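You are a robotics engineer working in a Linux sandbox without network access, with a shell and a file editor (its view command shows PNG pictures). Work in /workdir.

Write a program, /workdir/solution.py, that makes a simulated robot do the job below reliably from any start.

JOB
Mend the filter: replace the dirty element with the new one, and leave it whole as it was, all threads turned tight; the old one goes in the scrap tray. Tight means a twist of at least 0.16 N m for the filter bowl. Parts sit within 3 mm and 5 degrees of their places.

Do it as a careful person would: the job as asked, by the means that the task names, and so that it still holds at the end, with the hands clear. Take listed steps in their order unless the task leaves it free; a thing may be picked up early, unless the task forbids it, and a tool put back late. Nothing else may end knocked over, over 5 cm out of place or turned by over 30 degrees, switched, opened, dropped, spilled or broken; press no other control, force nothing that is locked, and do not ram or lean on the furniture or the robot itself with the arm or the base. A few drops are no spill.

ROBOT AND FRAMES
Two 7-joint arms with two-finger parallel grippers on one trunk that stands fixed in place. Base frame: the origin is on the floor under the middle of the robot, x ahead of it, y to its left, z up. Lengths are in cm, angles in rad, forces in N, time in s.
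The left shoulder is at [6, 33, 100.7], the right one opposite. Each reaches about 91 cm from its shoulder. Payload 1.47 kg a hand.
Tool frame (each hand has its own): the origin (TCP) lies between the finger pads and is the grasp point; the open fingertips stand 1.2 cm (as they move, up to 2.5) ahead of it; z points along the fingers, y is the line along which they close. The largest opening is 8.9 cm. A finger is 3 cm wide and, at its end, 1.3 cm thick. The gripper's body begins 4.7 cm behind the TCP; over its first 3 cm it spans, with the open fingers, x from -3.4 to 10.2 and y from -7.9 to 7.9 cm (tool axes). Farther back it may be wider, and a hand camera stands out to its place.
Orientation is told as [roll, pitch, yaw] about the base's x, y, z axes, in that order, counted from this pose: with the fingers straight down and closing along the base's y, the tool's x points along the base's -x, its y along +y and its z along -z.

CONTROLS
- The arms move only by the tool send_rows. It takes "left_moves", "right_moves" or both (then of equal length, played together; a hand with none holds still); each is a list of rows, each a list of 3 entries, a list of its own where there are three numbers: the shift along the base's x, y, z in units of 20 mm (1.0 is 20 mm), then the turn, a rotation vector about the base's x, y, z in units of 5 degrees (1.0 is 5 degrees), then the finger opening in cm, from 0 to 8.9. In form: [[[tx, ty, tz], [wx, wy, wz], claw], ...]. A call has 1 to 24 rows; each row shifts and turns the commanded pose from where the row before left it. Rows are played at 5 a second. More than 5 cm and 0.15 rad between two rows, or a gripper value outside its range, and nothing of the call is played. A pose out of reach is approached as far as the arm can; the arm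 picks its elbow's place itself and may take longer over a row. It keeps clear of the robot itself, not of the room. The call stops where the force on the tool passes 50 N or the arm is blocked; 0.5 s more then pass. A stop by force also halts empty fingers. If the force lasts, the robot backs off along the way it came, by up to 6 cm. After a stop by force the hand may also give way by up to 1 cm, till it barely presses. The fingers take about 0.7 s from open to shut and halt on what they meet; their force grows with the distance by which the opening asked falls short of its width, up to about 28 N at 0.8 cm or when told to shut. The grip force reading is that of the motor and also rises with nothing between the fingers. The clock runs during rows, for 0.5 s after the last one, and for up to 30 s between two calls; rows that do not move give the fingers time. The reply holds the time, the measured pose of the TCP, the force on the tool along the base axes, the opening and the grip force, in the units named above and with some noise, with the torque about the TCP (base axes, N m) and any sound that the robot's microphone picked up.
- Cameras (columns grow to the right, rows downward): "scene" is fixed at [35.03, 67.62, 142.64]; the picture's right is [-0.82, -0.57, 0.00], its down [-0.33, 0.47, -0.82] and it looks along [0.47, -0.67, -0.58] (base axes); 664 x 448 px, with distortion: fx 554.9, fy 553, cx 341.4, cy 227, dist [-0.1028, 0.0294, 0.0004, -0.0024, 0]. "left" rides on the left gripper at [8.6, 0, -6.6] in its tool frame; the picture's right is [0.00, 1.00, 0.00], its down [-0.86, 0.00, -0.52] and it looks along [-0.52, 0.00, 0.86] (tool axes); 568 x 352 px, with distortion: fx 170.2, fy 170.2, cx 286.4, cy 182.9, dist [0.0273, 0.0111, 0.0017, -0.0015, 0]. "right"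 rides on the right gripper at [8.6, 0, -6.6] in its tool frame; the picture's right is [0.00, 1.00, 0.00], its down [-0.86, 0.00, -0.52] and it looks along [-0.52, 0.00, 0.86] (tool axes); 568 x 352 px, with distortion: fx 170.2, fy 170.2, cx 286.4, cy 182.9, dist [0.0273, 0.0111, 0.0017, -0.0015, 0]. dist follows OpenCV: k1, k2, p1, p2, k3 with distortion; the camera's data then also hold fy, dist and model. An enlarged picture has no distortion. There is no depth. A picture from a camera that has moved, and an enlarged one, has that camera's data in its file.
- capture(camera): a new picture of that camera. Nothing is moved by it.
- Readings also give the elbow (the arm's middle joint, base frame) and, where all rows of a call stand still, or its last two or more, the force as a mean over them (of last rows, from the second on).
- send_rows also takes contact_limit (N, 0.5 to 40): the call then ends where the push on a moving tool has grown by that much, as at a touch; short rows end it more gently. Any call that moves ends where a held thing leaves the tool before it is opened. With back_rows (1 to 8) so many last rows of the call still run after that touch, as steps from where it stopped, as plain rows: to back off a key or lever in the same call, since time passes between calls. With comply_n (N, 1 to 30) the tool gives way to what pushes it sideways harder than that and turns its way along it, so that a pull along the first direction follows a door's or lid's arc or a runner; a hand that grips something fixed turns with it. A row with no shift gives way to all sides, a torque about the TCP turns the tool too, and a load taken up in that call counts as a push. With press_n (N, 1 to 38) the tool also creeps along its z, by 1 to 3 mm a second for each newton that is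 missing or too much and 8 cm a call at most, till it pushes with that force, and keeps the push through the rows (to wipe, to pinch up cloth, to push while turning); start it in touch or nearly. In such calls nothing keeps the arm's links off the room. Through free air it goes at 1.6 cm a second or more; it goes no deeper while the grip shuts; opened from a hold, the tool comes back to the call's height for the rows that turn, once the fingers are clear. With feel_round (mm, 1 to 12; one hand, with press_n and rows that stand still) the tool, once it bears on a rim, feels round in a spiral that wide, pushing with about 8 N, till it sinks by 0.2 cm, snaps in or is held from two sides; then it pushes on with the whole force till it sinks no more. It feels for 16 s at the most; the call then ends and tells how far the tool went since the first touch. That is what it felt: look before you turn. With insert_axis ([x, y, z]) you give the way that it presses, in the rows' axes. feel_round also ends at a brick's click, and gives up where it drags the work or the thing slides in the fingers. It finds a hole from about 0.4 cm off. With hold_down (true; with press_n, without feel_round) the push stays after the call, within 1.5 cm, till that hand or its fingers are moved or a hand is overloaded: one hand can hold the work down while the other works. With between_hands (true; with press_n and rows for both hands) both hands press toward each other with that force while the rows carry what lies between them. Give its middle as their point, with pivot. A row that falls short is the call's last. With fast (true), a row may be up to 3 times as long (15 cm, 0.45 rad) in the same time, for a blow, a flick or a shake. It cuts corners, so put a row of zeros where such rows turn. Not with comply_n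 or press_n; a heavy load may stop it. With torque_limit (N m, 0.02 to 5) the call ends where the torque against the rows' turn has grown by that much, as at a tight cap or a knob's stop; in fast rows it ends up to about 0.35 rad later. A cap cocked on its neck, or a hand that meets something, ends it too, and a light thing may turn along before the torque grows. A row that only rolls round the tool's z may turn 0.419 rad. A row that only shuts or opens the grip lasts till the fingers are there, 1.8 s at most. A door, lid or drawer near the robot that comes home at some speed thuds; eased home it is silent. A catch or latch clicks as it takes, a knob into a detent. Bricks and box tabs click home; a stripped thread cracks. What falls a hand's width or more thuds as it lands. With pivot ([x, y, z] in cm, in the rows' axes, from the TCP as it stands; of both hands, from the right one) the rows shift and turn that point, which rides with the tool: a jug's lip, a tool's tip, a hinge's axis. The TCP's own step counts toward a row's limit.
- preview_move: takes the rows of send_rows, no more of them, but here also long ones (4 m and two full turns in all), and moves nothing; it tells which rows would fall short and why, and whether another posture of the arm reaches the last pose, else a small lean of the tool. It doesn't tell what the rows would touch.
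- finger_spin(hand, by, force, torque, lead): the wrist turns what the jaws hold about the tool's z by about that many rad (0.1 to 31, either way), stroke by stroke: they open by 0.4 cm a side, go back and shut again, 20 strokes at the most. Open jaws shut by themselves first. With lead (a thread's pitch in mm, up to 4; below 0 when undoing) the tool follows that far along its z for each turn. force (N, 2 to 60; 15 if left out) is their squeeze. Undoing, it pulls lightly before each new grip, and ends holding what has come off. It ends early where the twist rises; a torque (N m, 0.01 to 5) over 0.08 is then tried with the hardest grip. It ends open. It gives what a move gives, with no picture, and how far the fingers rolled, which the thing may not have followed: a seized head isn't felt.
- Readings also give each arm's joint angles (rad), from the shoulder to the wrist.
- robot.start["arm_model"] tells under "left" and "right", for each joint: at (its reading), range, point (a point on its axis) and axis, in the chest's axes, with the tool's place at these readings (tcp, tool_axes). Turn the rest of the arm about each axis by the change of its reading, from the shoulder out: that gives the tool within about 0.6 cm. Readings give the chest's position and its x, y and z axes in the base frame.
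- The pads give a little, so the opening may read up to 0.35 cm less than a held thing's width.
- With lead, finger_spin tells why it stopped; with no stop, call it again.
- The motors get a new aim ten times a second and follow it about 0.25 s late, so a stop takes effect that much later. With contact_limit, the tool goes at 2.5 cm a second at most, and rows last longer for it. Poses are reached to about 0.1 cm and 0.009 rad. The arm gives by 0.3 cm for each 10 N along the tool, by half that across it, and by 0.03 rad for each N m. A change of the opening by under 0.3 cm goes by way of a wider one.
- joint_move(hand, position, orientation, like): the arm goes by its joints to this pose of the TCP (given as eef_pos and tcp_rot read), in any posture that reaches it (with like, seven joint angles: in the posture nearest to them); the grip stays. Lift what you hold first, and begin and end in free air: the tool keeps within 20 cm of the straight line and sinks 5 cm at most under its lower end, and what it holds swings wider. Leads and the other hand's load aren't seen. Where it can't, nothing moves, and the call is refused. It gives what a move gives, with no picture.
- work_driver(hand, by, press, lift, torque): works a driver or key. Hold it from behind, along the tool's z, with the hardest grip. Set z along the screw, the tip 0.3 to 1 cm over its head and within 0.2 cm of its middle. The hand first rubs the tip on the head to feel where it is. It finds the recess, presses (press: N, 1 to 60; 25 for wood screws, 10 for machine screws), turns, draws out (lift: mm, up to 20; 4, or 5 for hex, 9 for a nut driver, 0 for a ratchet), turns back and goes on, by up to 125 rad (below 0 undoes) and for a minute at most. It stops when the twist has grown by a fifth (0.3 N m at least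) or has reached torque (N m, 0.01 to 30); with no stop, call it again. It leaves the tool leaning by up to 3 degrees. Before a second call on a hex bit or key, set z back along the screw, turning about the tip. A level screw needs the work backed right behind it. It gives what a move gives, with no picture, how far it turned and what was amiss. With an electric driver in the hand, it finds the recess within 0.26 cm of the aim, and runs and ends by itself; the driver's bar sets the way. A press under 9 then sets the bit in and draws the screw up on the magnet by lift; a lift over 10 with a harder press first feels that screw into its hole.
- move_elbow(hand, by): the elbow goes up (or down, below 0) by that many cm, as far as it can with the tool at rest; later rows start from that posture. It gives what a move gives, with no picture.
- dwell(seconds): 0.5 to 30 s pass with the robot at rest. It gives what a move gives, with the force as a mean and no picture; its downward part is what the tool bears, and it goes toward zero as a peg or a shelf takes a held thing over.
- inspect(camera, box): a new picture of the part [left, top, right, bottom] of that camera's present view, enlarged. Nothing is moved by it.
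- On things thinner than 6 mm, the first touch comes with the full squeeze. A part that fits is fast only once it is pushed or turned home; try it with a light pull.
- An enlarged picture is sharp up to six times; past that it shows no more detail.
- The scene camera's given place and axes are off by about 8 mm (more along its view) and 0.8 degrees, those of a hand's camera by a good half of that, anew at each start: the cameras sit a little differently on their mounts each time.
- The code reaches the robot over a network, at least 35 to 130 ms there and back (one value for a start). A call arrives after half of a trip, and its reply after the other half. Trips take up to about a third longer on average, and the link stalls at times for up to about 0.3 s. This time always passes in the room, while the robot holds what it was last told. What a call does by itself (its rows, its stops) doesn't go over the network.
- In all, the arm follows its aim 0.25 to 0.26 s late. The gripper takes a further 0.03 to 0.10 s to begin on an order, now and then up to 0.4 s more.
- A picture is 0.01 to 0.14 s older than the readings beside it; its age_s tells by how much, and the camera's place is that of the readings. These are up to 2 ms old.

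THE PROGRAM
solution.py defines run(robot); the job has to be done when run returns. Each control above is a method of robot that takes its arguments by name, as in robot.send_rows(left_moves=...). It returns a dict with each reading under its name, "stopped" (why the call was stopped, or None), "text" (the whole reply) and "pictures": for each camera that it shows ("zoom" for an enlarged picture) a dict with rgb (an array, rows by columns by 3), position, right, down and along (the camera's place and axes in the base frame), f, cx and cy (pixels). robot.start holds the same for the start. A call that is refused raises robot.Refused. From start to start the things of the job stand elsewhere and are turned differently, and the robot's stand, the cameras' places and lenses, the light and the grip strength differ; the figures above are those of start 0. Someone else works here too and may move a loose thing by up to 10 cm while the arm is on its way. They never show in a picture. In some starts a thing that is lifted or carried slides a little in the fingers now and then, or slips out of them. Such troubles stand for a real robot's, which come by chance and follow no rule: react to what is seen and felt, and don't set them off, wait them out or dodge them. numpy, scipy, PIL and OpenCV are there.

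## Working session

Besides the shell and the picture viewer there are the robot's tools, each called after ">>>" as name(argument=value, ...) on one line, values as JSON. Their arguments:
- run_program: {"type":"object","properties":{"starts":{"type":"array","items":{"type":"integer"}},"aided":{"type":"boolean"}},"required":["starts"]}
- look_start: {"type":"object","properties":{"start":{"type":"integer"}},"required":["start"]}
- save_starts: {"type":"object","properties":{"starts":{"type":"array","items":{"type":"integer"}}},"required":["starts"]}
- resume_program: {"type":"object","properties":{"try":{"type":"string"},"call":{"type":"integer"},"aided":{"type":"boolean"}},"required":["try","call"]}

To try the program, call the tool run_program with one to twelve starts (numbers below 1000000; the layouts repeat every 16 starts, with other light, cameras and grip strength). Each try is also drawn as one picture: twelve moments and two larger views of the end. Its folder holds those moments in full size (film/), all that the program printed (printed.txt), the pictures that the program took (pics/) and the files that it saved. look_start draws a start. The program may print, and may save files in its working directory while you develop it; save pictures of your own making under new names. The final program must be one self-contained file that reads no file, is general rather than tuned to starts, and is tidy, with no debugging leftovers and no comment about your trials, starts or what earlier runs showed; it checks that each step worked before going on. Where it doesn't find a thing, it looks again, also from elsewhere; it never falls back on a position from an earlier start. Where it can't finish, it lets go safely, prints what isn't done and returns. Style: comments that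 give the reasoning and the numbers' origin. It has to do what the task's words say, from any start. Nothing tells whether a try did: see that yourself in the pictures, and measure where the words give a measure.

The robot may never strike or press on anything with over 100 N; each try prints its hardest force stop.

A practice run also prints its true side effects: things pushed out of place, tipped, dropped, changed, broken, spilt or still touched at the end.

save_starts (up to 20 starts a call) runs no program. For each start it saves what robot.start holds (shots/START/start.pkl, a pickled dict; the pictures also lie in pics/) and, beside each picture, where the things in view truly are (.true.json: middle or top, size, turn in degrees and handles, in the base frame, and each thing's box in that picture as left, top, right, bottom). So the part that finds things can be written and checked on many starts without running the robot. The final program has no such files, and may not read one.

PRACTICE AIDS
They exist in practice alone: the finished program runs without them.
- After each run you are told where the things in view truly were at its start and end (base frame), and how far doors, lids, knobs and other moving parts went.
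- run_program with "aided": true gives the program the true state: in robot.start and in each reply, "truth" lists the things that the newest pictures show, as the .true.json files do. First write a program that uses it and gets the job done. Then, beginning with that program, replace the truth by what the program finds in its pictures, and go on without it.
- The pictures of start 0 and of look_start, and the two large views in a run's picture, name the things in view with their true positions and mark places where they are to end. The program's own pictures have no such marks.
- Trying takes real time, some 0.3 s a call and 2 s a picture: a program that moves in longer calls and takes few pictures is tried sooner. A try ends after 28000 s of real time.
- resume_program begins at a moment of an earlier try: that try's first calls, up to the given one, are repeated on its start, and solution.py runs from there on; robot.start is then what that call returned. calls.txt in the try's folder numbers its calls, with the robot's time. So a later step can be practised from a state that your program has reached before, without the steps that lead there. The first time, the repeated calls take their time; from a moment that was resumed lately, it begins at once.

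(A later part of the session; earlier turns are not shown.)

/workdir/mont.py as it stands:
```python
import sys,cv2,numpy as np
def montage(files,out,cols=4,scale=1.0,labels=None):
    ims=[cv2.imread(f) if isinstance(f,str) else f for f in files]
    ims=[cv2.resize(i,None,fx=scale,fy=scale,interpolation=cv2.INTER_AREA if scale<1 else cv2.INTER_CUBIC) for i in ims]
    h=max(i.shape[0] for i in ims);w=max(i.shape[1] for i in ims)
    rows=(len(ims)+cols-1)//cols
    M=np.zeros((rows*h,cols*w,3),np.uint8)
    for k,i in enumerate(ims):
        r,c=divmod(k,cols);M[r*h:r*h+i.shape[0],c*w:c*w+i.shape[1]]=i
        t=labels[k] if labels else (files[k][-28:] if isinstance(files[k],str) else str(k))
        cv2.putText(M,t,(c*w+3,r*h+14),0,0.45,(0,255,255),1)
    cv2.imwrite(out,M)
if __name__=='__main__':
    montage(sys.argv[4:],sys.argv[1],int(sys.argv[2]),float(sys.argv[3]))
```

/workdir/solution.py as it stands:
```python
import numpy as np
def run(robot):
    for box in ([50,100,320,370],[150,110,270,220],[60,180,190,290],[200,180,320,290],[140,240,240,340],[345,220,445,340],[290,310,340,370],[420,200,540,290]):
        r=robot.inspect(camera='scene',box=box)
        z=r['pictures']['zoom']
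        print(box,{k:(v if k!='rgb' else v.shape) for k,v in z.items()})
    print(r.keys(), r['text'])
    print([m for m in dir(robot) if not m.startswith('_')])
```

View /workdir/v/a.png

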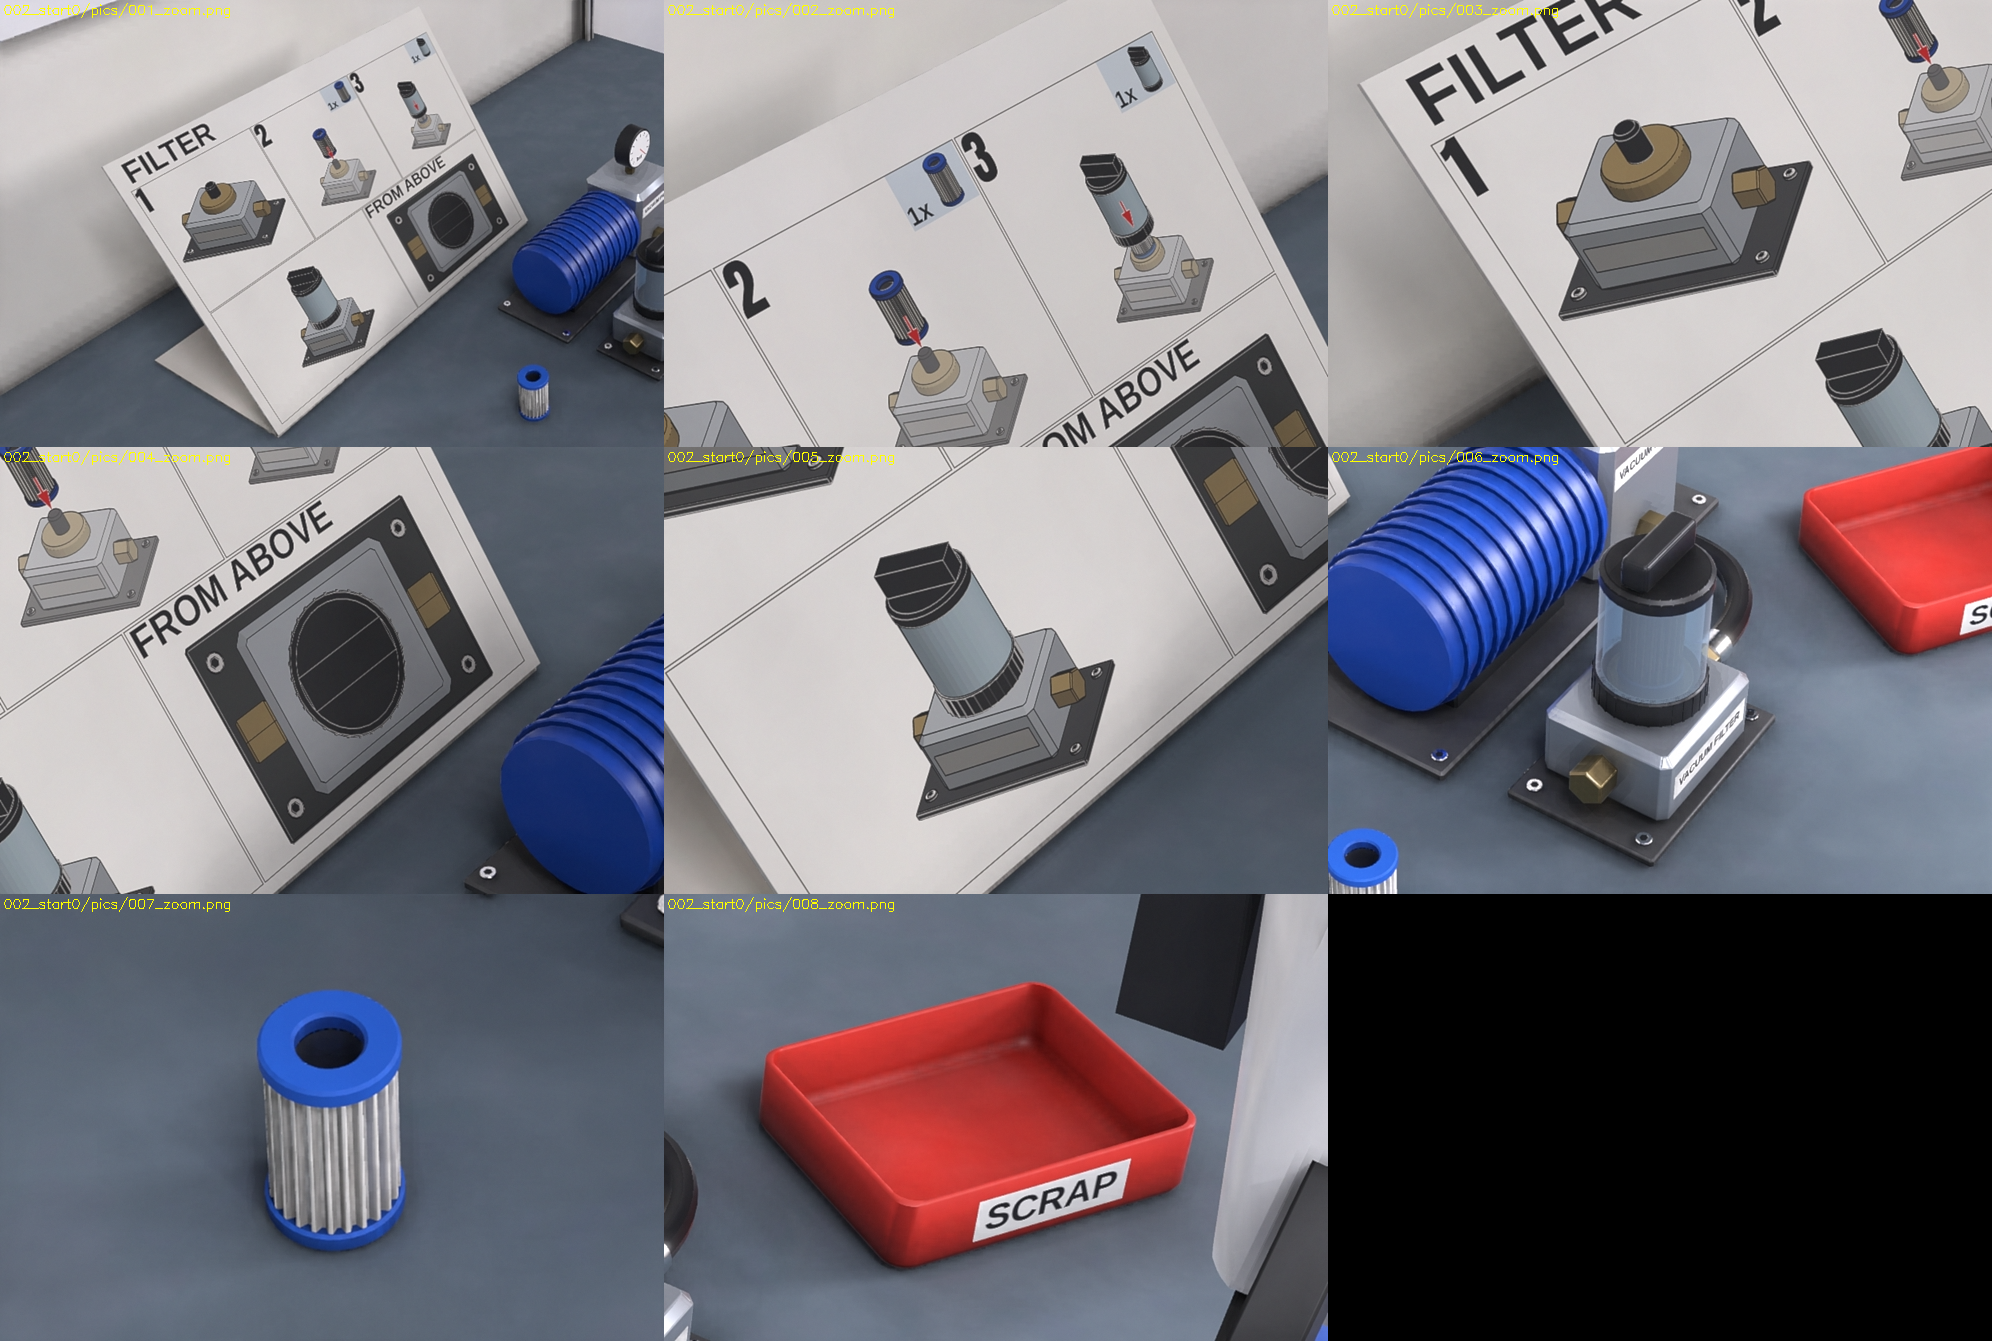

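```bash
cd /workdir; cat > lib0.py <<'E'
import numpy as np, cv2, math, pickle
from scipy.spatial.transform import Rotation as Rot
R0=np.diag([-1.,1.,-1.])
def rpy2R(r): return Rot.from_euler('xyz',r).as_matrix()@R0
def R2rpy(R): return Rot.from_matrix(R@R0.T).as_euler('xyz')
def toolR(yaw,tilt=0.):
    # tilt>0: fingers point outward (along the heading yaw)
    return Rot.from_euler('z',yaw).as_matrix()@Rot.from_euler('y',-tilt).as_matrix()@R0
class Arm:
    def __init__(s,robot,side,st): s.r=robot;s.side=side;s.st=st;s.claw=min(8.9,st['last'][side+'_grip_width'])
    def g(s,k): return np.array(s.st['last'][s.side+'_'+k])
    @property
    def p(s): return s.g('eef_pos')
    @property
    def R(s): return rpy2R(s.g('tcp_rot'))
    def note(s,r,tag=''):
        if s.side+'_eef_pos' in r: s.st['last']={**s.st['last'],**r}
        l=s.st['last'];k=s.side
        print(tag,'t',l['clock'],'p',l[k+'_eef_pos'],'r',l[k+'_tcp_rot'],'F',l[k+'_contact_force'],'T',l[k+'_torque'],'w',l[k+'_grip_width'],l[k+'_gripper_force'],'q',l[k+'_joint angles'],'STOP' if r['stopped'] else '',r['stopped'] or '')
        extra=[x for x in r['text'].split('\n') if not x.startswith(('clock','left_','right_','chest'))]
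        if extra: print('     >>',' | '.join(extra))
        return r
    def rows(s,p=None,R=None,claw=None,step=4.,astep=.14,n=None):
        d=np.zeros(3) if p is None else np.array(p)-s.p
        w=np.zeros(3) if R is None else Rot.from_matrix(R@s.R.T).as_rotvec()
        if claw is not None: s.claw=claw
        n=n or max(1,math.ceil(np.linalg.norm(d)/step),math.ceil(np.linalg.norm(w)/astep))
        return [[list(d/n/2),list(np.degrees(w)/n/5),float(s.claw)] for _ in range(n)]
    def send(s,rows,tag='rows',**k):
        while rows:
            r=s.note(s.r.send_rows(**{s.side+'_moves':rows[:24]},**k),tag); rows=rows[24:]
            if r['stopped']: break
        return r
    def move(s,p=None,R=None,claw=None,step=4.,astep=.14,n=None,tag='move',**k):
        return s.send(s.rows(p,R,claw,step,astep,n),tag,**k)
    def preview(s,p,R):
        return s.r.preview_move(**{s.side+'_moves':s.rows(p,R,n=1)})
    def still(s,n,claw=None,tag='still',**k):
        if claw is not None: s.claw=claw
        return s.send([[[0,0,0],[0,0,0],s.claw]]*n,tag,**k)
def setup(robot):
    st={'last':robot.start}
    return Arm(robot,'left',st),Arm(robot,'right',st)
def project(pic,P):
    d=np.array(P,float)-pic['position']
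    x=d@pic['right']/(d@pic['along']);y=d@pic['down']/(d@pic['along'])
    if 'dist' in pic:
        k1,k2,p1,p2,k3=pic['dist'];r2=x*x+y*y;g=1+k1*r2+k2*r2*r2+k3*r2**3
        x,y=x*g+2*p1*x*y+p2*(r2+2*x*x),y*g+p1*(r2+2*y*y)+2*p2*x*y
    return np.stack([pic['f']*x+pic['cx'],pic.get('fy',pic['f'])*y+pic['cy']],-1)
def zoom(robot,cam,pic,P,rad):
    u,v=project(pic,P);h=rad*pic['f']/((np.array(P)-pic['position'])@pic['along'])
    H,W=pic['rgb'].shape[:2]
    return robot.inspect(camera=cam,box=[int(max(0,u-h)),int(max(0,v-h)),int(min(W,u+h)),int(min(H,v+h))])['pictures']['zoom']
def truth(r,name):
    T=r['truth']
    return [t for t in (T['things'] if isinstance(T,dict) else T) if t['name']==name][0]
E
cat > e1.py <<'E'
def run(robot):
    L,Rr=setup(robot)
    print(robot.start['truth'])
    B=np.array([68.5,4,87.5])
    for y in (-1,4,9,14):
      for z in (84,87,90,93,96,99):
        for a in (L,Rr):
            r=a.preview([68.5,y,z],toolR(0)); print(a.side,y,z,r['text'])
    print(r)
    r=L.move([64,8,96],toolR(-0.4)); print(r.keys(), r['pictures'].keys())
    r=L.move([64,8,96],toolR(-0.4))
    r=robot.capture(camera='left'); print(r.keys(), r['text'])
    zoom(robot,'left',r['pictures']['left'],[68.5,4,83],7)
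    r=L.move([68.5,4,91],toolR(0))
    r=robot.capture(camera='left')
    zoom(robot,'left',r['pictures']['left'],[68.5,4,83],7)
    r=L.move([68.5,4,91],toolR(-1.57))
    r=robot.capture(camera='left')
    zoom(robot,'left',r['pictures']['left'],[68.5,4,83],7)
    robot.capture(camera='scene')
E
cat lib0.py e1.py > solution.py
```

```text
(no output)
```

>>> run_program(starts=[0], aided=true)

```text
start 0: the program ran to its end; ended at 10 s after 59 calls; force stops 0; side effects: none; picture: runs/003_start0/film.png
truly, at the start (base frame, cm): element middle [72.9, 20.5, 76.5], turned 51.0 degrees; filter bowl middle [68.5, 4.0, 83.0], turned -90.0 degrees; dirty element middle [68.5, 4.0, 82.0], turned -90.0 degrees; filter scrap top [62.3, -18.3, 74.4], turned -122.0 degrees; scrap tray middle [62.3, -18.3, 75.7], turned -122.0 degrees
truly, at the end (base frame, cm): element middle [72.9, 20.5, 76.5], turned 51.0 degrees; filter bowl middle [68.5, 4.0, 83.0], turned -90.0 degrees; dirty element middle [68.5, 4.0, 82.0], turned -90.0 degrees; filter scrap top [62.3, -18.3, 74.4], turned -122.0 degrees; scrap tray middle [62.3, -18.3, 75.7], turned -122.0 degrees; leaflet middle [101.5, 17.1, 87.3], turned -88.0 degrees
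 11.0 cm and 0.0 rad; no clear posture reaches the last pose from here)', 'truth': [{'name': 'element', 'centre': [72.9, 20.5, 76.5], 'size': [3.1, 3.1, 5.0], 'yaw': 51.0, 'tilt': 0, 'foot_top_z': [74.0, 79.0]}, {'name': 'filter bowl', 'centre': [68.5, 4.0, 83.0], 'size': [5.4, 5.4, 9.0], 'yaw': -90.0, 'tilt': 0, 'foot_top_z': [78.5, 87.5]}, {'name': 'dirty element', 'centre': [68.5, 4.0, 82.0], 'size': [3.1, 3.1, 5.0], 'yaw': -90.0, 'tilt': 0, 'foot_top_z': [79.5, 84.5]}, {'name': 'filter scrap', 'top': [62.3, -18.3, 74.4], 'size': [13.4, 10.4], 'yaw': -122.0}, {'name': 'scrap tray', 'centre': [62.3, -18.3, 75.7], 'size': [14.0, 11.0, 3.5], 'yaw': -122.0, 'tilt': 0, 'foot_top_z': [74.0, 77.5]}], 'pictures': {}}
move t 5.8 p [64.24, 8.07, 96.06] r [0.002, 0.004, -0.402] F [0.4, 0.9, 0.6] T [-0.02, 0.03, -0.03] w 8.88 0.1 q [2.918, -0.871, -2.025, 1.197, -0.761, 1.496, -2.77]  
     >> left joints allow a turn about the tool's z of: [0.349, -5.934]
dict_keys(['stopped', 'text', 'clock', 'left_eef_pos', 'left_tcp_rot', 'left_contact_force', 'left_torque', 'left_grip_width', 'left_gripper_force', 'left_joint angles', 'left_elbow', 'right_eef_pos', 'right_tcp_rot', 'right_contact_force', 'right_torque', 'right_grip_width', 'right_gripper_force', 'right_joint angles', 'right_elbow', "left joints allow a turn about the tool's z of", 'chest position', 'chest axes', 'truth', 'pictures']) dict_keys([])
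move t 6.6 p [63.94, 7.99, 95.88] r [-0.003, -0.004, -0.393] F [-0.8, -0.8, -0.4] T [0.0, 0.01, 0.01] w 8.88 0.0 q [2.899, -0.864, -2.014, 1.23, -0.759, 1.475, -2.751]  
     >> left joints allow a turn about the tool's z of: [0.349, -5.934]
dict_keys(['stopped', 'text', 'taken', 'truth', 'pictures']) taken
move t 8.2 p [67.6, 4.6, 91.66] r [0.0, 0.003, -0.063] F [0.2, -0.3, -0.3] T [0.0, -0.01, 0.01] w 8.88 0.1 q [3.065, -1.276, -1.602, 0.892, -1.318, 1.733, -2.374]  
     >> left hand out of reach, approached as far as the arm can: row 3 (row 3: joint 1 at its end (1 is at the shoulder); short by 1.3 cm and 0.052 rad) | left joints allow a turn about the tool's z of: [0.698, -5.411]
move t 9.8 p [67.82, 4.68, 91.66] r [-0.003, -0.004, -0.466] F [-0.7, 0.0, 0.5] T [-0.04, 0.0, -0.01] w 8.88 0.1 q [3.063, -1.258, -1.642, 0.894, -1.279, 1.705, -2.784]  
     >> left hand out of reach, approached as far as the arm can: row 4 (row 4: joint 1 at its end (1 is at the shoulder); short by 0.3 cm and 0.14 rad) | left joints allow a turn about the tool's z of: [0.175, -5.76]
```

```bash
cd /workdir; cut -c1-260 runs/003_start0/printed.txt | sed -n 2,49p; python3 mont.py v/a.png 3 1 runs/003_start0/pics/0[1-9]*.png runs/003_start0/pics/00[1-9]*.png
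```

```text
left -1 84 every row is in reach
right -1 84 every row is in reach
left -1 87 every row is in reach
right -1 87 every row is in reach
left -1 90 every row is in reach
right -1 90 every row is in reach
left -1 93 left hand would fall short: row 1 (row 1: the arm is stretched; short by 1.1 cm and 0.0 rad; no clear posture reaches the last pose from here; it does with the tool turned by [0.0, -0.262, 0.0] rad about the base axes)
right -1 93 every row is in reach
left -1 96 left hand would fall short: row 1 (row 1: the arm is stretched; short by 2.1 cm and 0.0 rad; no clear posture reaches the last pose from here; it does with the tool turned by [-0.192, -0.192, 0.0] rad about the base axes)
right -1 96 right hand would fall short: row 1 (row 1: the arm is stretched; short by 1.0 cm and 0.0 rad; no clear posture reaches the last pose from here; it does with the tool turned by [0.192, -0.192, 0.0] rad about the base axes)
left -1 99 left hand would fall short: row 1 (row 1: the arm is stretched; short by 3.1 cm and 0.0 rad; no clear posture reaches the last pose from here; it does with the tool turned by [0.0, -0.524, 0.0] rad about the base axes)
right -1 99 right hand would fall short: row 1 (row 1: the arm is stretched; short by 2.1 cm and 0.0 rad; no clear posture reaches the last pose from here; it does with the tool turned by [0.192, -0.192, 0.0] rad about the base axes)
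left 4 84 every row is in reach
right 4 84 right hand would fall short: row 1 (row 1: the arm is stretched; short by 0.9 cm and 0.0 rad; no clear posture reaches the last pose from here; it does with the tool turned by [0.192, -0.192, 0.0] rad about the base axes)
left 4 87 every row is in reach
right 4 87 right hand would fall short: row 1 (row 1: the arm is stretched; short by 1.5 cm and 0.0 rad; no clear posture reaches the last pose from here; it does with the tool turned by [0.192, -0.192, 0.0] rad about the base axes)
left 4 90 every row is in reach
right 4 90 right hand would fall short: row 1 (row 1: the arm is stretched; short by 2.1 cm and 0.0 rad; no clear posture reaches the last pose from here; it does with the tool turned by [0.192, -0.192, 0.0] rad about the base axes)
left 4 93 every row is in reach
right 4 93 right hand would fall short: row 1 (row 1: the arm is stretched; short by 2.9 cm and 0.0 rad; no clear posture reaches the last pose from here; it does with the tool turned by [0.367, -0.367, 0.0] rad about the base axes)
left 4 96 every row is in reach
right 4 96 right hand would fall short: row 1 (row 1: the arm is stretched; short by 3.8 cm and 0.0 rad; no clear posture reaches the last pose from here; it does with the tool turned by [0.367, -0.367, 0.0] rad about the base axes)
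left 4 99 left hand would fall short: row 1 (row 1: the arm is stretched; short by 0.5 cm and 0.0 rad; no clear posture reaches the last pose from here; it does with the tool turned by [0.0, -0.262, 0.0] rad about the base axes)
right 4 99 right hand would fall short: row 1 (row 1: the arm is stretched; short by 4.9 cm and 0.0 rad; no clear posture reaches the last pose from here; it does with the tool turned by [0.367, -0.367, 0.0] rad about the base axes)
left 9 84 every row is in reach
right 9 84 right hand would fall short: row 1 (row 1: the arm is stretched; short by 4.2 cm and 0.0 rad; no clear posture reaches the last pose from here; it does with the tool turned by [0.367, -0.367, 0.0] rad about the base axes)
left 9 87 every row is in reach
right 9 87 right hand would fall short: row 1 (row 1: the arm is stretched; short by 4.7 cm and 0.0 rad; no clear posture reaches the last pose from here; it does with the tool turned by [0.367, -0.367, 0.0] rad about the base axes)
left 9 90 every row is in reach
right 9 90 right hand would fall short: row 1 (row 1: the arm is stretched; short by 5.4 cm and 0.0 rad; no clear posture reaches the last pose from here; it does with the tool turned by [0.367, -0.367, 0.0] rad about the base axes)
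left 9 93 every row is in reach
right 9 93 right hand would fall short: row 1 (row 1: the arm is stretched; short by 6.1 cm and 0.0 rad; no clear posture reaches the last pose from here; it does with the tool turned by [0.367, -0.367, 0.0] rad about the base axes)
left 9 96 every row is in reach
right 9 96 right hand would fall short: row 1 (row 1: the arm is stretched; short by 6.9 cm and 0.0 rad; no clear posture reaches the last pose from here; it does with the tool turned by [0.367, -0.367, 0.0] rad about the base axes)
left 9 99 every row is in reach
right 9 99 right hand would fall short: row 1 (row 1: the arm is stretched; short by 7.8 cm and 0.0 rad; no clear posture reaches the last pose from here; it does with the tool turned by [0.367, -0.367, 0.0] rad about the base axes)
left 14 84 every row is in reach
right 14 84 right hand would fall short: row 1 (row 1: the arm is stretched; short by 8.0 cm and 0.0 rad; no clear posture reaches the last pose from here; it does with the tool turned by [0.367, -0.367, 0.0] rad about the base axes)
left 14 87 every row is in reach
right 14 87 right hand would fall short: row 1 (row 1: the arm is stretched; short by 8.4 cm and 0.0 rad; no clear posture reaches the last pose from here; it does with the tool turned by [0.367, -0.367, 0.0] rad about the base axes)
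left 14 90 every row is in reach
right 14 90 right hand would fall short: row 1 (row 1: the arm is stretched; short by 8.9 cm and 0.0 rad; no clear posture reaches the last pose from here; it does with the tool turned by [0.367, -0.367, 0.0] rad about the base axes)
left 14 93 every row is in reach
right 14 93 right hand would fall short: row 1 (row 1: the arm is stretched; short by 9.4 cm and 0.0 rad; no clear posture reaches the last pose from here; it does with the tool turned by [0.367, -0.367, 0.0] rad about the base axes)
left 14 96 every row is in reach
right 14 96 right hand would fall short: row 1 (row 1: the arm is stretched; short by 10.1 cm and 0.0 rad; no clear posture reaches the last pose from here)
left 14 99 every row is in reach
right 14 99 right hand would fall short: row 1 (row 1: the arm is stretched; short by 11.0 cm and 0.0 rad; no clear posture reaches the last pose from here)[ WARN:0@0.083] global loadsave.cpp:275 findDecoder imread_('runs/003_start0/pics/00[1-9]*.png'): can't open/read file: check file path/integrity
Traceback (most recent call last):
  File "/workdir/mont.py", line 14, in <module>
    montage(sys.argv[4:],sys.argv[1],int(sys.argv[2]),float(sys.argv[3]))
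    ~~~~~~~^^^^^^^^^^^^^^^^^^^^^^^^^^^^^^^^^^^^^^^^^^^^^^^^^^^^^^^^^^^^^^
  File "/workdir/mont.py", line 4, in montage
    ims=[cv2.resize(i,None,fx=scale,fy=scale,interpolation=cv2.INTER_AREA if scale<1 else cv2.INTER_CUBIC) for i in ims]
         ~~~~~~~~~~^^^^^^^^^^^^^^^^^^^^^^^^^^^^^^^^^^^^^^^^^^^^^^^^^^^^^^^^^^^^^^^^^^^^^^^^^^^^^^^^^^^^^^^
cv2.error: OpenCV(4.12.0) /io/opencv/modules/imgproc/src/resize.cpp:4208: error: (-215:Assertion failed) !ssize.empty() in function 'resize'
```

View /workdir/v/a.png

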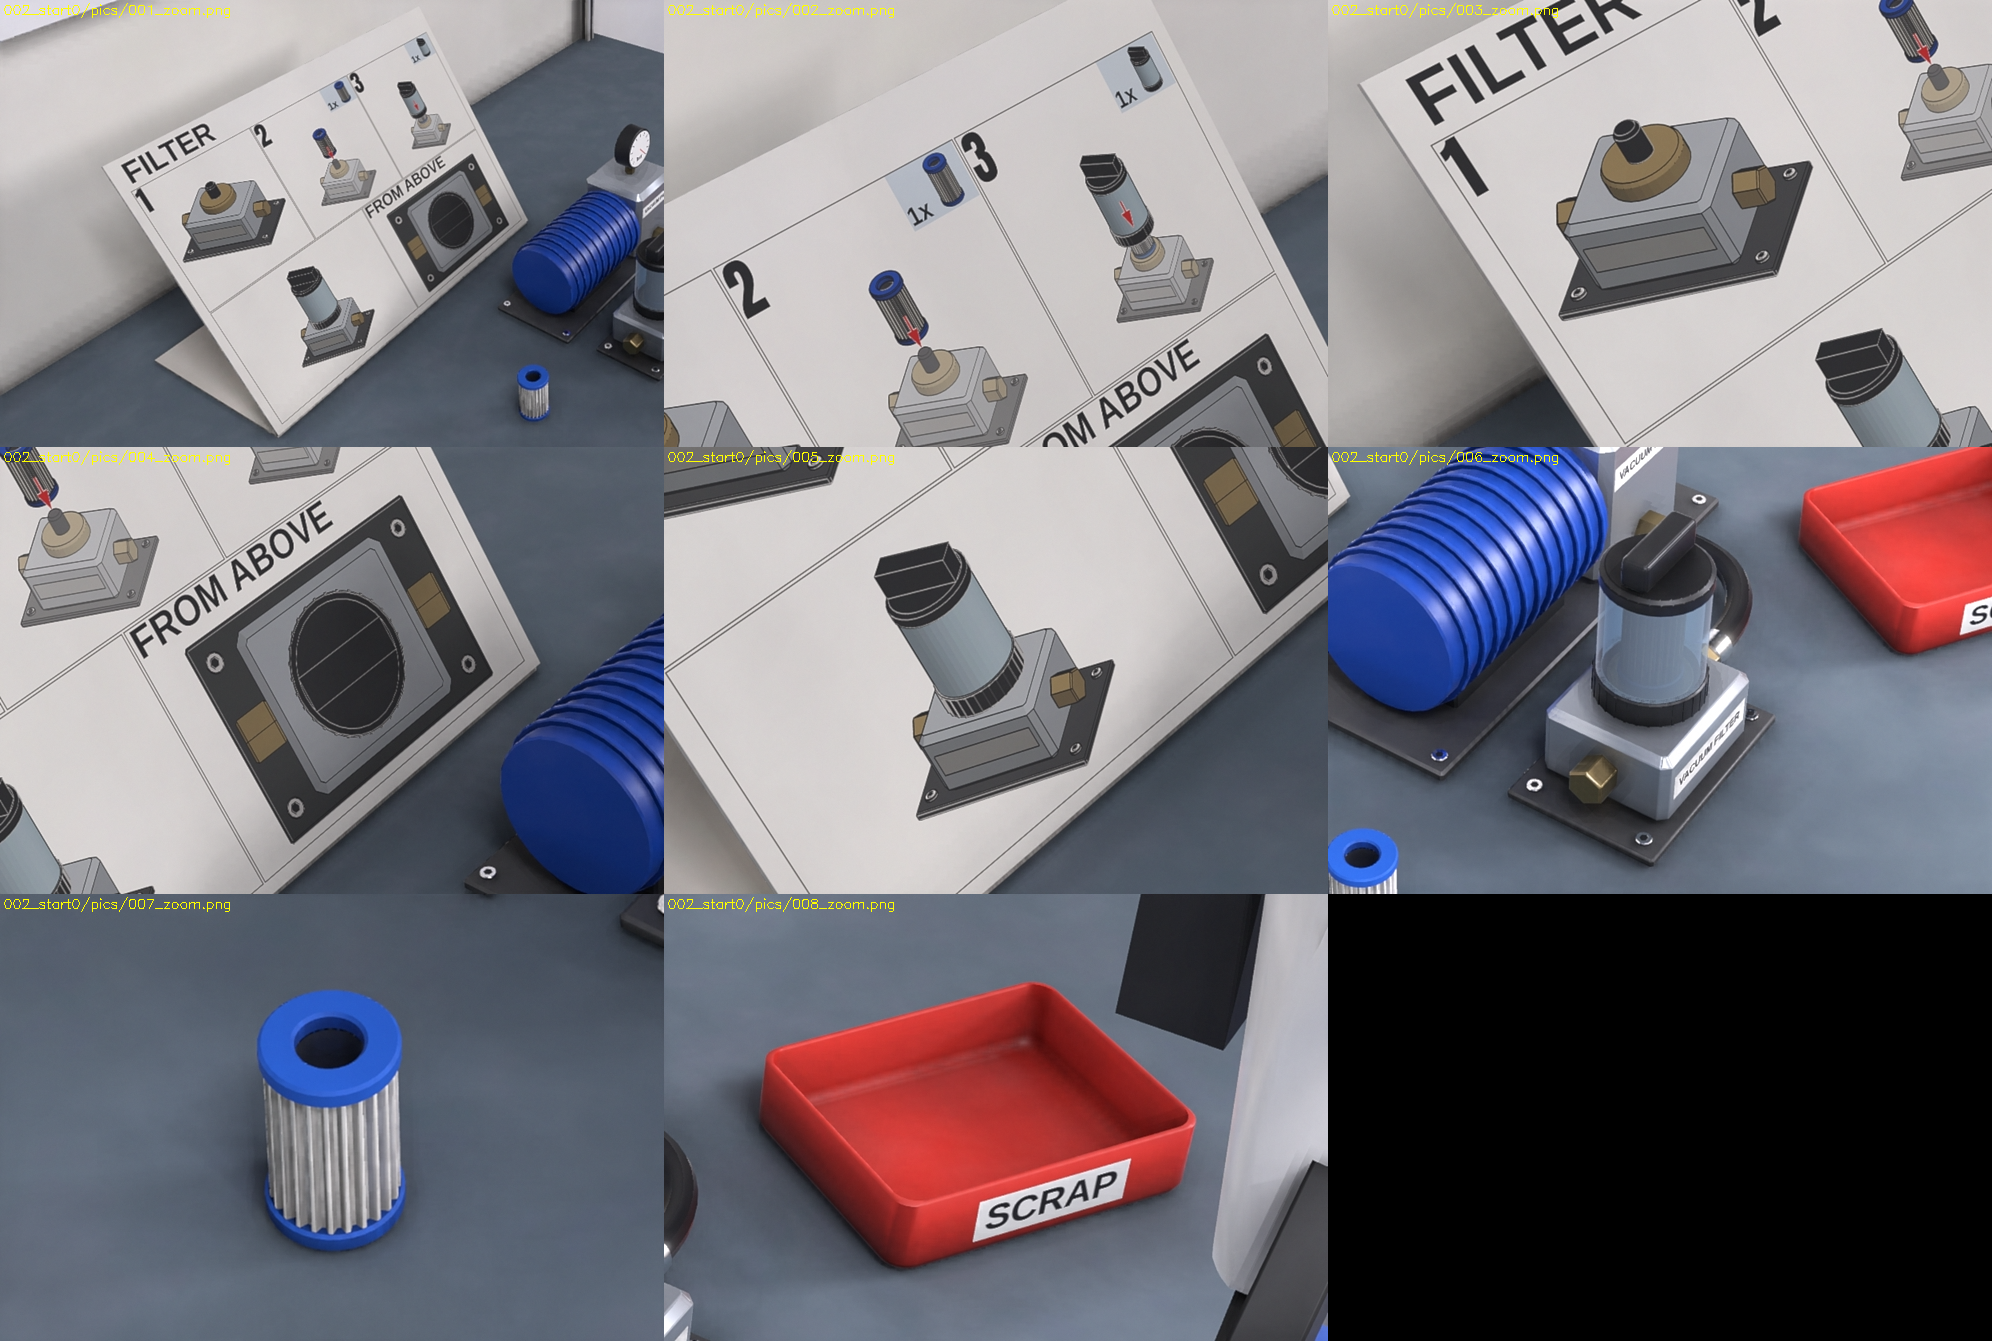

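```bash
cd /workdir; python3 mont.py v/a.png 3 1 $(ls runs/003_start0/pics/*.png | grep -v /000_)
```

```text
(no output)
```

View /workdir/v/a.png

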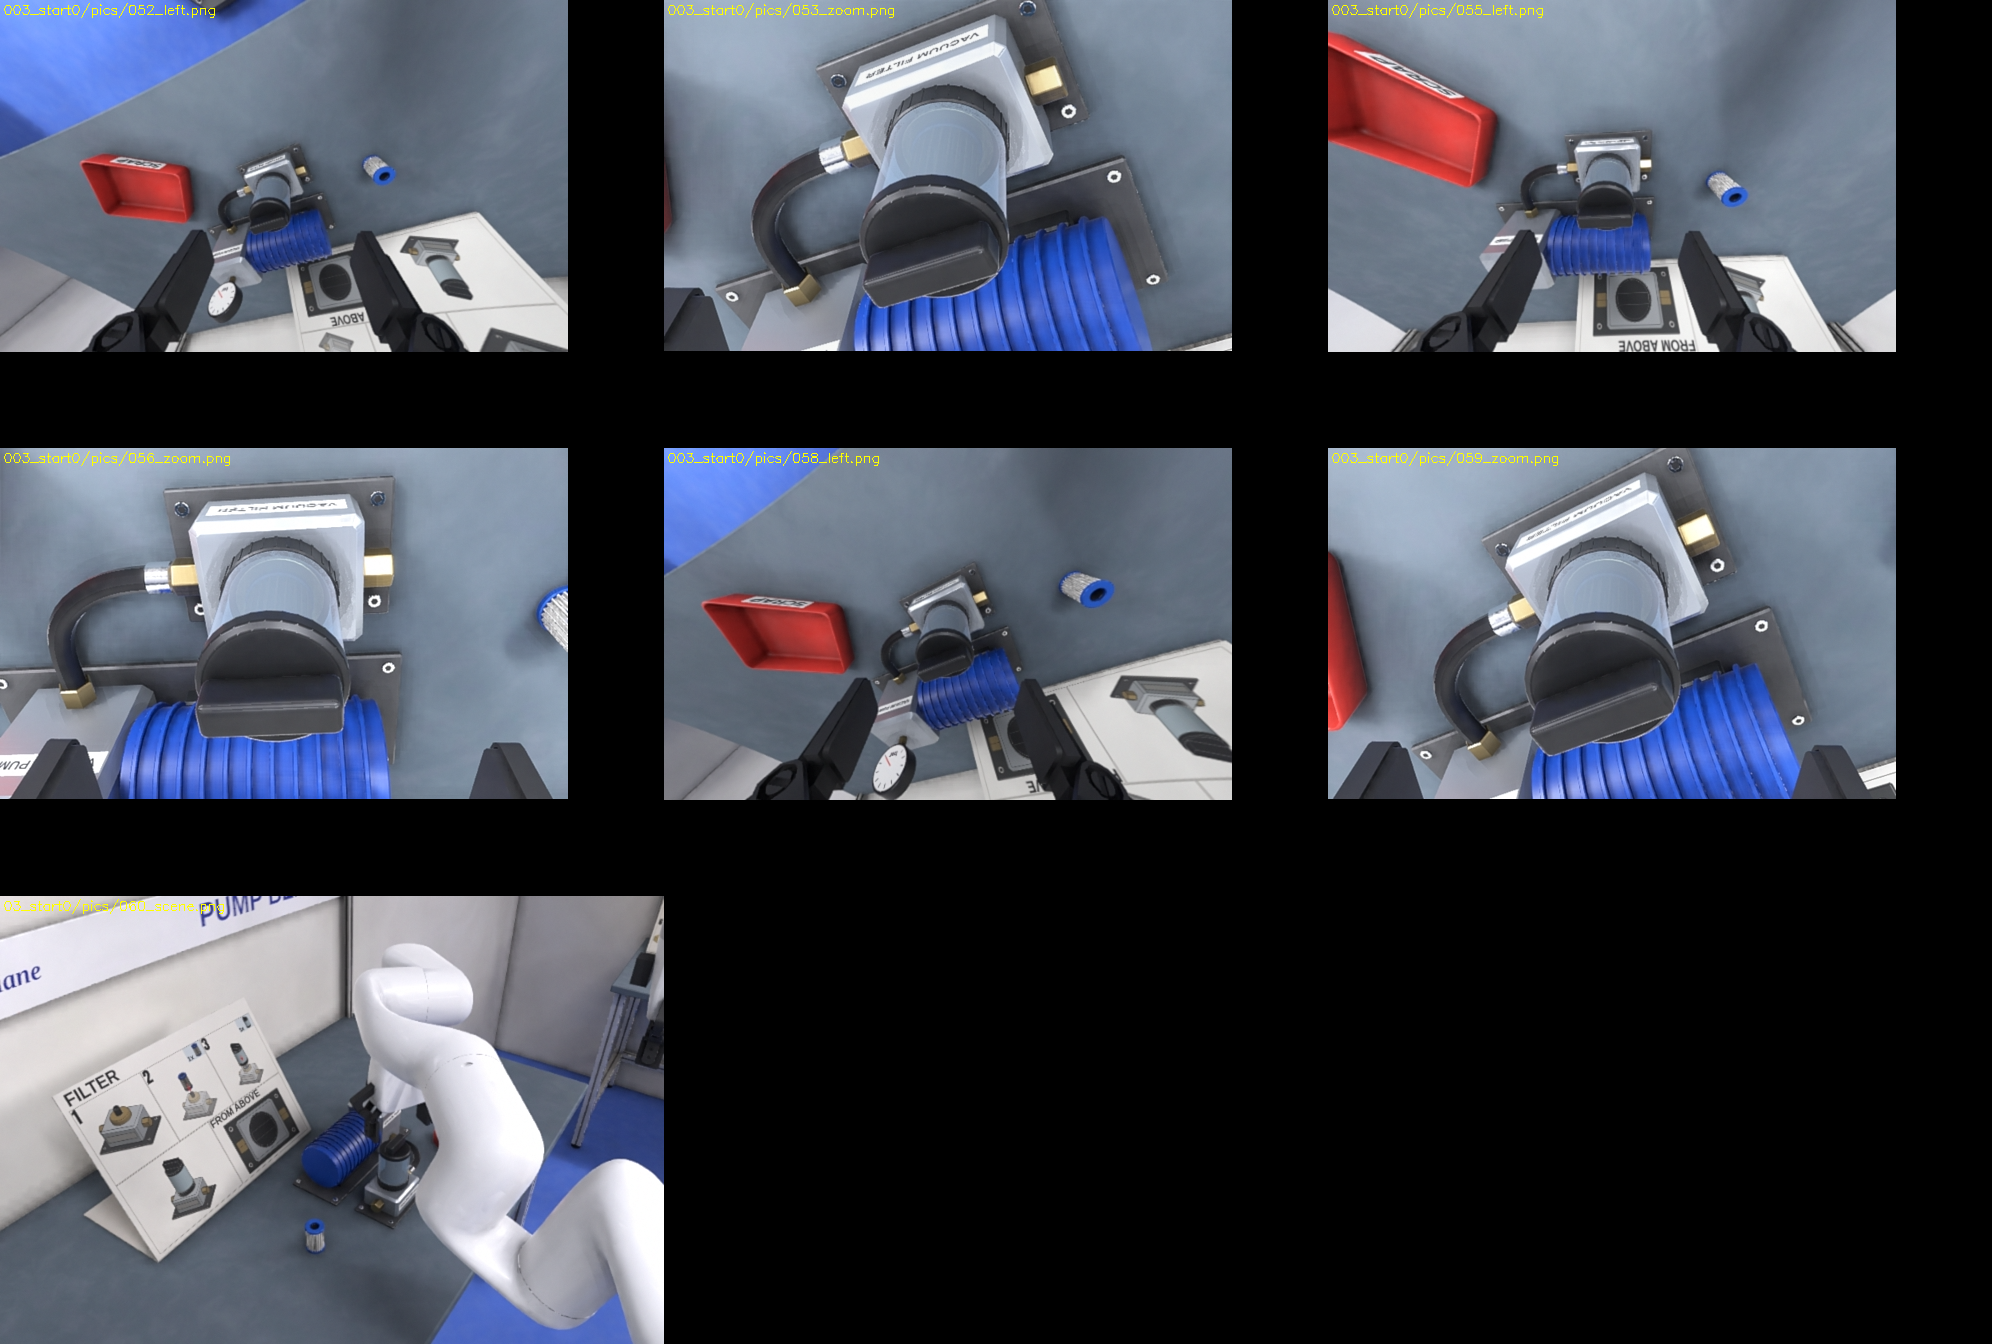

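```bash
cd /workdir; cat >> lib0.py <<'E'
def fk(model,q,chest=(0,0,100.7)):
    R=np.eye(3);t=np.zeros(3);pts=[]
    for a,p,q0,qi in zip(model['axis'],model['point'],model['at'],q):
        a=np.array(a);a=a/np.linalg.norm(a);p=np.array(p)
        pts.append(R@p+t+chest)
        Ri=Rot.from_rotvec(a*(qi-q0)).as_matrix()
        t=R@(p-Ri@p)+t;R=R@Ri
    return R@model['tcp']+t+chest,R@np.array(model['tool_axes']).T,pts
def ray(pic,uv):
    x=(uv[0]-pic['cx'])/pic['f'];y=(uv[1]-pic['cy'])/pic.get('fy',pic['f'])
    if 'dist' in pic:
        x,y=cv2.undistortPoints(np.array([[[x,y]]]),np.eye(3),np.array(pic['dist']))[0,0]
    d=x*np.array(pic['right'])+y*np.array(pic['down'])+np.array(pic['along']);return d/np.linalg.norm(d)
def loadpic(path):
    import json
    d=json.load(open(path[:-4]+'.json'))
    d={k:(np.array(v) if isinstance(v,list) else v) for k,v in d.items()}
    d['rgb']=cv2.imread(path)[:,:,::-1].copy();return d
def tri(obs):
    A=np.zeros((3,3));b=np.zeros(3)
    for pic,uv in obs:
        d=ray(pic,uv);M=np.eye(3)-np.outer(d,d);A+=M;b+=M@pic['position']
    return np.linalg.solve(A,b)
E
cat > t.py <<'E'
from lib0 import *
from scipy.optimize import least_squares
np.set_printoptions(precision=2,suppress=True)
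d=pickle.load(open('shots/0/start.pkl','rb'))
for side in ('left','right'):
  m=d['arm_model'][side]
  p,R,pts=fk(m,[0.4,1.0,0,2.0,0,1,-1]);print(p,R2rpy(R),pts[3])
  p,R,pts=fk(m,[0.4,.5,0,1.0,0,1,-1]);print(p,R2rpy(R),pts[3])
  p,R,pts=fk(m,[0.,0,0,0,0,0,0]);print(p,R2rpy(R),np.array(pts))
m=d['arm_model']['left']
for P in ([68.5,4,84],[68.5,-1,90],[68.5,14,84],[56,19,78],[77,27,78],[60,10,100]):
  for q3 in (0,-0.5,0.5):
    def f(x):
        q=[x[0],x[1],q3,*x[2:]];p,R,_=fk(m,q);return np.r_[p-P,30*Rot.from_matrix(R@toolR(0).T).as_rotvec()]
    r=least_squares(f,[0.4,.5,1.2,0,1,-2]);q=[r.x[0],r.x[1],q3,*r.x[2:]];print(P,np.array(q),r.cost,fk(m,q)[2][3])
s=loadpic('runs/002_start0/pics/001_zoom.png');h=loadpic('runs/003_start0/pics/058_left.png');h2=loadpic('runs/003_start0/pics/052_left.png')
print('gauge',tri([(s,(636,148)),(h,(226,320)),(h2,(224,299))]))
E
python3 t.py
```

```text
[30.21 22.77 57.41] [ 0.77 -0.42  1.57] [ 31.32  22.29 112.12]
[ 73.36   4.53 118.82] [-0.56  0.33  1.65] [ 23.18  25.73 123.9 ]
[ -4.1   33.01 188.94] [ 3.14  0.   -0.  ] [[  6.    33.   100.7 ]
 [  6.    33.   100.7 ]
 [  6.    33.   130.  ]
 [ 11.25  33.   130.  ]
 [  3.5   33.   164.25]
 [  3.5   33.   164.25]
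 [ -4.1   33.01 173.96]]
[ 30.22 -22.76  57.42] [-0.77 -0.42 -1.57] [ 31.32 -22.29 112.11]
[ 73.35  -4.52 118.83] [ 0.56  0.33 -1.65] [ 23.18 -25.73 123.89]
[ -4.12 -33.01 188.92] [-3.14 -0.    0.  ] [[  6.   -33.   100.7 ]
 [  6.   -33.   100.7 ]
 [  6.   -33.   130.  ]
 [ 11.25 -33.   130.  ]
 [  3.49 -33.   164.24]
 [  3.49 -33.   164.24]
 [ -4.12 -33.   173.94]]
[68.5, 4, 84] [ 0.43  0.93  0.    1.02 -0.    1.19 -2.71] 8.688084600817809e-28 [ 30.13  21.8  114.06]
[68.5, 4, 84] [ 0.69  0.99 -0.5   1.    0.44  1.24 -2.89] 1.0176665278674095e-27 [ 28.36  17.7  113.03]
[68.5, 4, 84] [ 0.18  0.99  0.5   1.   -0.44  1.24 -2.52] 1.853707921656236e-27 [ 32.12  25.8  113.04]
[68.5, -1, 90] [ 0.5   1.18  0.    0.4  -0.    1.56 -2.64] 0.010201050123801347 [ 31.54  19.1  107.09]
[68.5, -1, 90] [ 0.59  1.2  -0.5   0.39  0.46  1.59 -2.73] 0.01423513005834787 [ 31.44  18.87 106.98]
[68.5, -1, 90] [ 0.4   1.2   0.5   0.39 -0.46  1.59 -2.55] 0.014069138253818803 [ 31.68  19.32 106.99]
[68.5, 14, 84] [ 0.3   0.76  0.    1.31 -0.    1.07 -2.85] 7.766740175657228e-22 [ 28.93  26.02 118.35]
[68.5, 14, 84] [ 0.63  0.82 -0.5   1.3   0.4   1.12 -3.05] 4.669421778955789e-27 [ 27.41  20.61 117.27]
[68.5, 14, 84] [-0.04  0.82  0.5   1.3  -0.4   1.12 -2.64] 1.1633980207654436e-27 [ 30.68  31.37 117.27]
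[56, 19, 78] [ 0.27  0.44  0.    2.04 -0.    0.66 -2.87] 4.403098642234125e-28 [ 22.57  28.36 124.99]
[56, 19, 78] [ 0.75  0.5  -0.5   2.03  0.36  0.7  -3.12] 1.304298689352233e-20 [ 20.89  22.5  124.24]
[56, 19, 78] [-0.21  0.5   0.5   2.03 -0.36  0.7  -2.62] 5.648447179490306e-28 [ 24.17  34.23 124.25]
[77, 27, 78] [ 0.08  1.15  0.    0.79 -0.    1.2  -3.06] 4.863610480961591e-28 [ 34.81  30.56 107.78]
[77, 27, 78] [ 0.28  1.21 -0.5   0.77  0.49  1.25 -3.22] 3.44248565228995e-27 [ 34.58  27.38 106.86]
[77, 27, 78] [-0.11  1.21  0.5   0.77 -0.49  1.25 -2.9 ] 1.6825547048694876e-27 [ 35.11  33.74 106.87]
[60, 10, 100] [ 0.4   0.39  0.    1.44 -0.    1.32 -2.74] 8.656537366444667e-28 [ 20.72  26.73 125.8 ]
[60, 10, 100] [ 0.79  0.43 -0.5   1.43  0.21  1.33 -2.87] 2.6137753544595273e-28 [ 19.38  23.15 125.4 ]
[60, 10, 100] [ 0.02  0.43  0.5   1.43 -0.21  1.33 -2.61] 9.715275693284965e-26 [ 22.37  30.17 125.41]
gauge [ 81.14 -10.78  87.82]
```

```bash
cd /workdir; cat > e2.py <<'E'
def tb(r,n='filter bowl'):
    try:
        t=truth(r,n); print('      truth',n,t['centre'],t['yaw'],t['tilt'])
    except Exception as e: print('no truth',e)
def run(robot):
    L,Rr=setup(robot)
    r=L.note(robot.joint_move(hand='left',position=[66,6,97],orientation=[0,0,0],like=[0.43,0.8,0,1.1,0,1.3,-2.7]),'jm')
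    L.move([68.5,4,92],toolR(0),claw=7.5)
    L.move([68.5,4,85],toolR(0),step=2)
    L.move([68.5,4,85],toolR(0),step=2)
    L.still(3)
    L.still(3,claw=5.5)
    L.still(4,claw=0)
    r=L.still(4); tb(r)
    robot.capture(camera='left')
    for i in range(12):
        a=[0.02,0.02,0.03,.05,.05,.1,.1,.2,.4,.4,.4,.4][i]
        r=L.send([[[0,0,0],[0,0,np.degrees(a)/5],0]]+[[[0,0,0],[0,0,0],0]]*3); tb(r)
    robot.capture(camera='left')
E
cat lib0.py e2.py > solution.py
```

```text
(no output)
```

>>> run_program(starts=[0], aided=true)

```text
start 0: the program ran to its end; ended at 28 s after 22 calls; force stops 0; side effects: filter bowl is still touched; picture: runs/004_start0/film.png
truly, at the start (base frame, cm): element middle [72.9, 20.5, 76.5], turned 51.0 degrees; filter bowl middle [68.5, 4.0, 83.0], turned -90.0 degrees; dirty element middle [68.5, 4.0, 82.0], turned -90.0 degrees; filter scrap top [62.3, -18.3, 74.4], turned -122.0 degrees; scrap tray middle [62.3, -18.3, 75.7], turned -122.0 degrees
truly, at the end (base frame, cm): element middle [72.9, 20.5, 76.5], turned 51.0 degrees; filter bowl middle [68.5, 4.0, 83.1], turned 34.0 degrees; dirty element middle [68.5, 4.0, 82.0], turned -90.0 degrees; filter scrap top [62.3, -18.3, 74.4], turned -122.0 degrees; scrap tray middle [62.3, -18.3, 75.7], turned -122.0 degrees; leaflet middle [101.5, 17.1, 87.3], turned -88.0 degrees
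4] w 5.27 27.7 q [0.417, 0.922, 0.03, 1.004, -0.021, 1.218, -2.588]  
     >> left joints allow a turn about the tool's z of: [0.524, -5.934]
      truth filter bowl [68.5, 4.0, 83.0] -84.0 0
rows t 18.1 p [68.48, 4.0, 84.92] r [-0.003, 0.003, 0.161] F [3.5, -1.6, 1.6] T [0.06, 0.04, -0.23] w 5.27 28.0 q [0.421, 0.922, 0.023, 1.004, -0.014, 1.218, -2.543]  
     >> left joints allow a turn about the tool's z of: [0.698, -5.934]
      truth filter bowl [68.5, 4.0, 83.0] -81.0 0
rows t 19.6 p [68.48, 4.0, 84.93] r [-0.004, 0.004, 0.265] F [3.5, -2.6, 0.8] T [0.06, 0.02, -0.2] w 5.27 27.9 q [0.429, 0.92, 0.007, 1.005, -0.002, 1.216, -2.442]  
     >> left joints allow a turn about the tool's z of: [0.698, -5.76]
      truth filter bowl [68.5, 4.0, 83.0] -75.0 0
rows t 21.0 p [68.48, 4.0, 84.93] r [-0.003, 0.003, 0.365] F [-0.3, 0.0, 3.0] T [0.06, 0.02, -0.1] w 5.27 27.8 q [0.436, 0.922, -0.007, 1.004, 0.012, 1.216, -2.349]  
     >> left joints allow a turn about the tool's z of: [0.873, -5.76]
      truth filter bowl [68.5, 4.0, 83.0] -69.0 0
rows t 22.4 p [68.49, 4.0, 84.94] r [-0.004, 0.003, 0.569] F [-0.5, -0.1, 2.2] T [0.0, 0.0, -0.05] w 5.27 28.2 q [0.452, 0.92, -0.037, 1.005, 0.037, 1.216, -2.155]  
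     >> left joints allow a turn about the tool's z of: [1.047, -5.585]
      truth filter bowl [68.5, 4.0, 83.0] -58.0 0
rows t 23.8 p [68.49, 4.01, 84.96] r [-0.004, 0.004, 0.967] F [1.4, 0.6, 2.0] T [0.02, 0.02, -0.06] w 5.27 28.1 q [0.485, 0.92, -0.096, 1.011, 0.087, 1.213, -1.778]  
     >> left joints allow a turn about the tool's z of: [1.396, -5.061]
      truth filter bowl [68.5, 4.0, 83.1] -35.0 0
rows t 25.2 p [68.49, 4.01, 84.97] r [-0.004, 0.004, 1.372] F [0.6, -0.2, 3.6] T [0.0, 0.01, -0.02] w 5.27 27.5 q [0.518, 0.922, -0.157, 1.014, 0.136, 1.213, -1.396]  
     >> left joints allow a turn about the tool's z of: [1.745, -4.712]
      truth filter bowl [68.5, 4.0, 83.1] -12.0 0
rows t 26.6 p [68.49, 4.01, 84.99] r [-0.003, 0.004, 1.773] F [-0.7, 0.4, 4.1] T [0.03, 0.02, -0.02] w 5.27 28.2 q [0.55, 0.925, -0.216, 1.014, 0.187, 1.215, -1.014]  
     >> left joints allow a turn about the tool's z of: [2.269, -4.363]
      truth filter bowl [68.5, 4.0, 83.1] 11.0 0
rows t 28.0 p [68.49, 4.01, 85.0] r [-0.002, 0.006, 2.173] F [-0.5, -0.9, 3.0] T [0.01, 0.04, -0.04] w 5.27 27.8 q [0.581, 0.93, -0.276, 1.012, 0.234, 1.22, -0.635]  
     >> left joints allow a turn about the tool's z of: [2.618, -3.84]
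      truth filter bowl [68.5, 4.0, 83.1] 34.0 0
```

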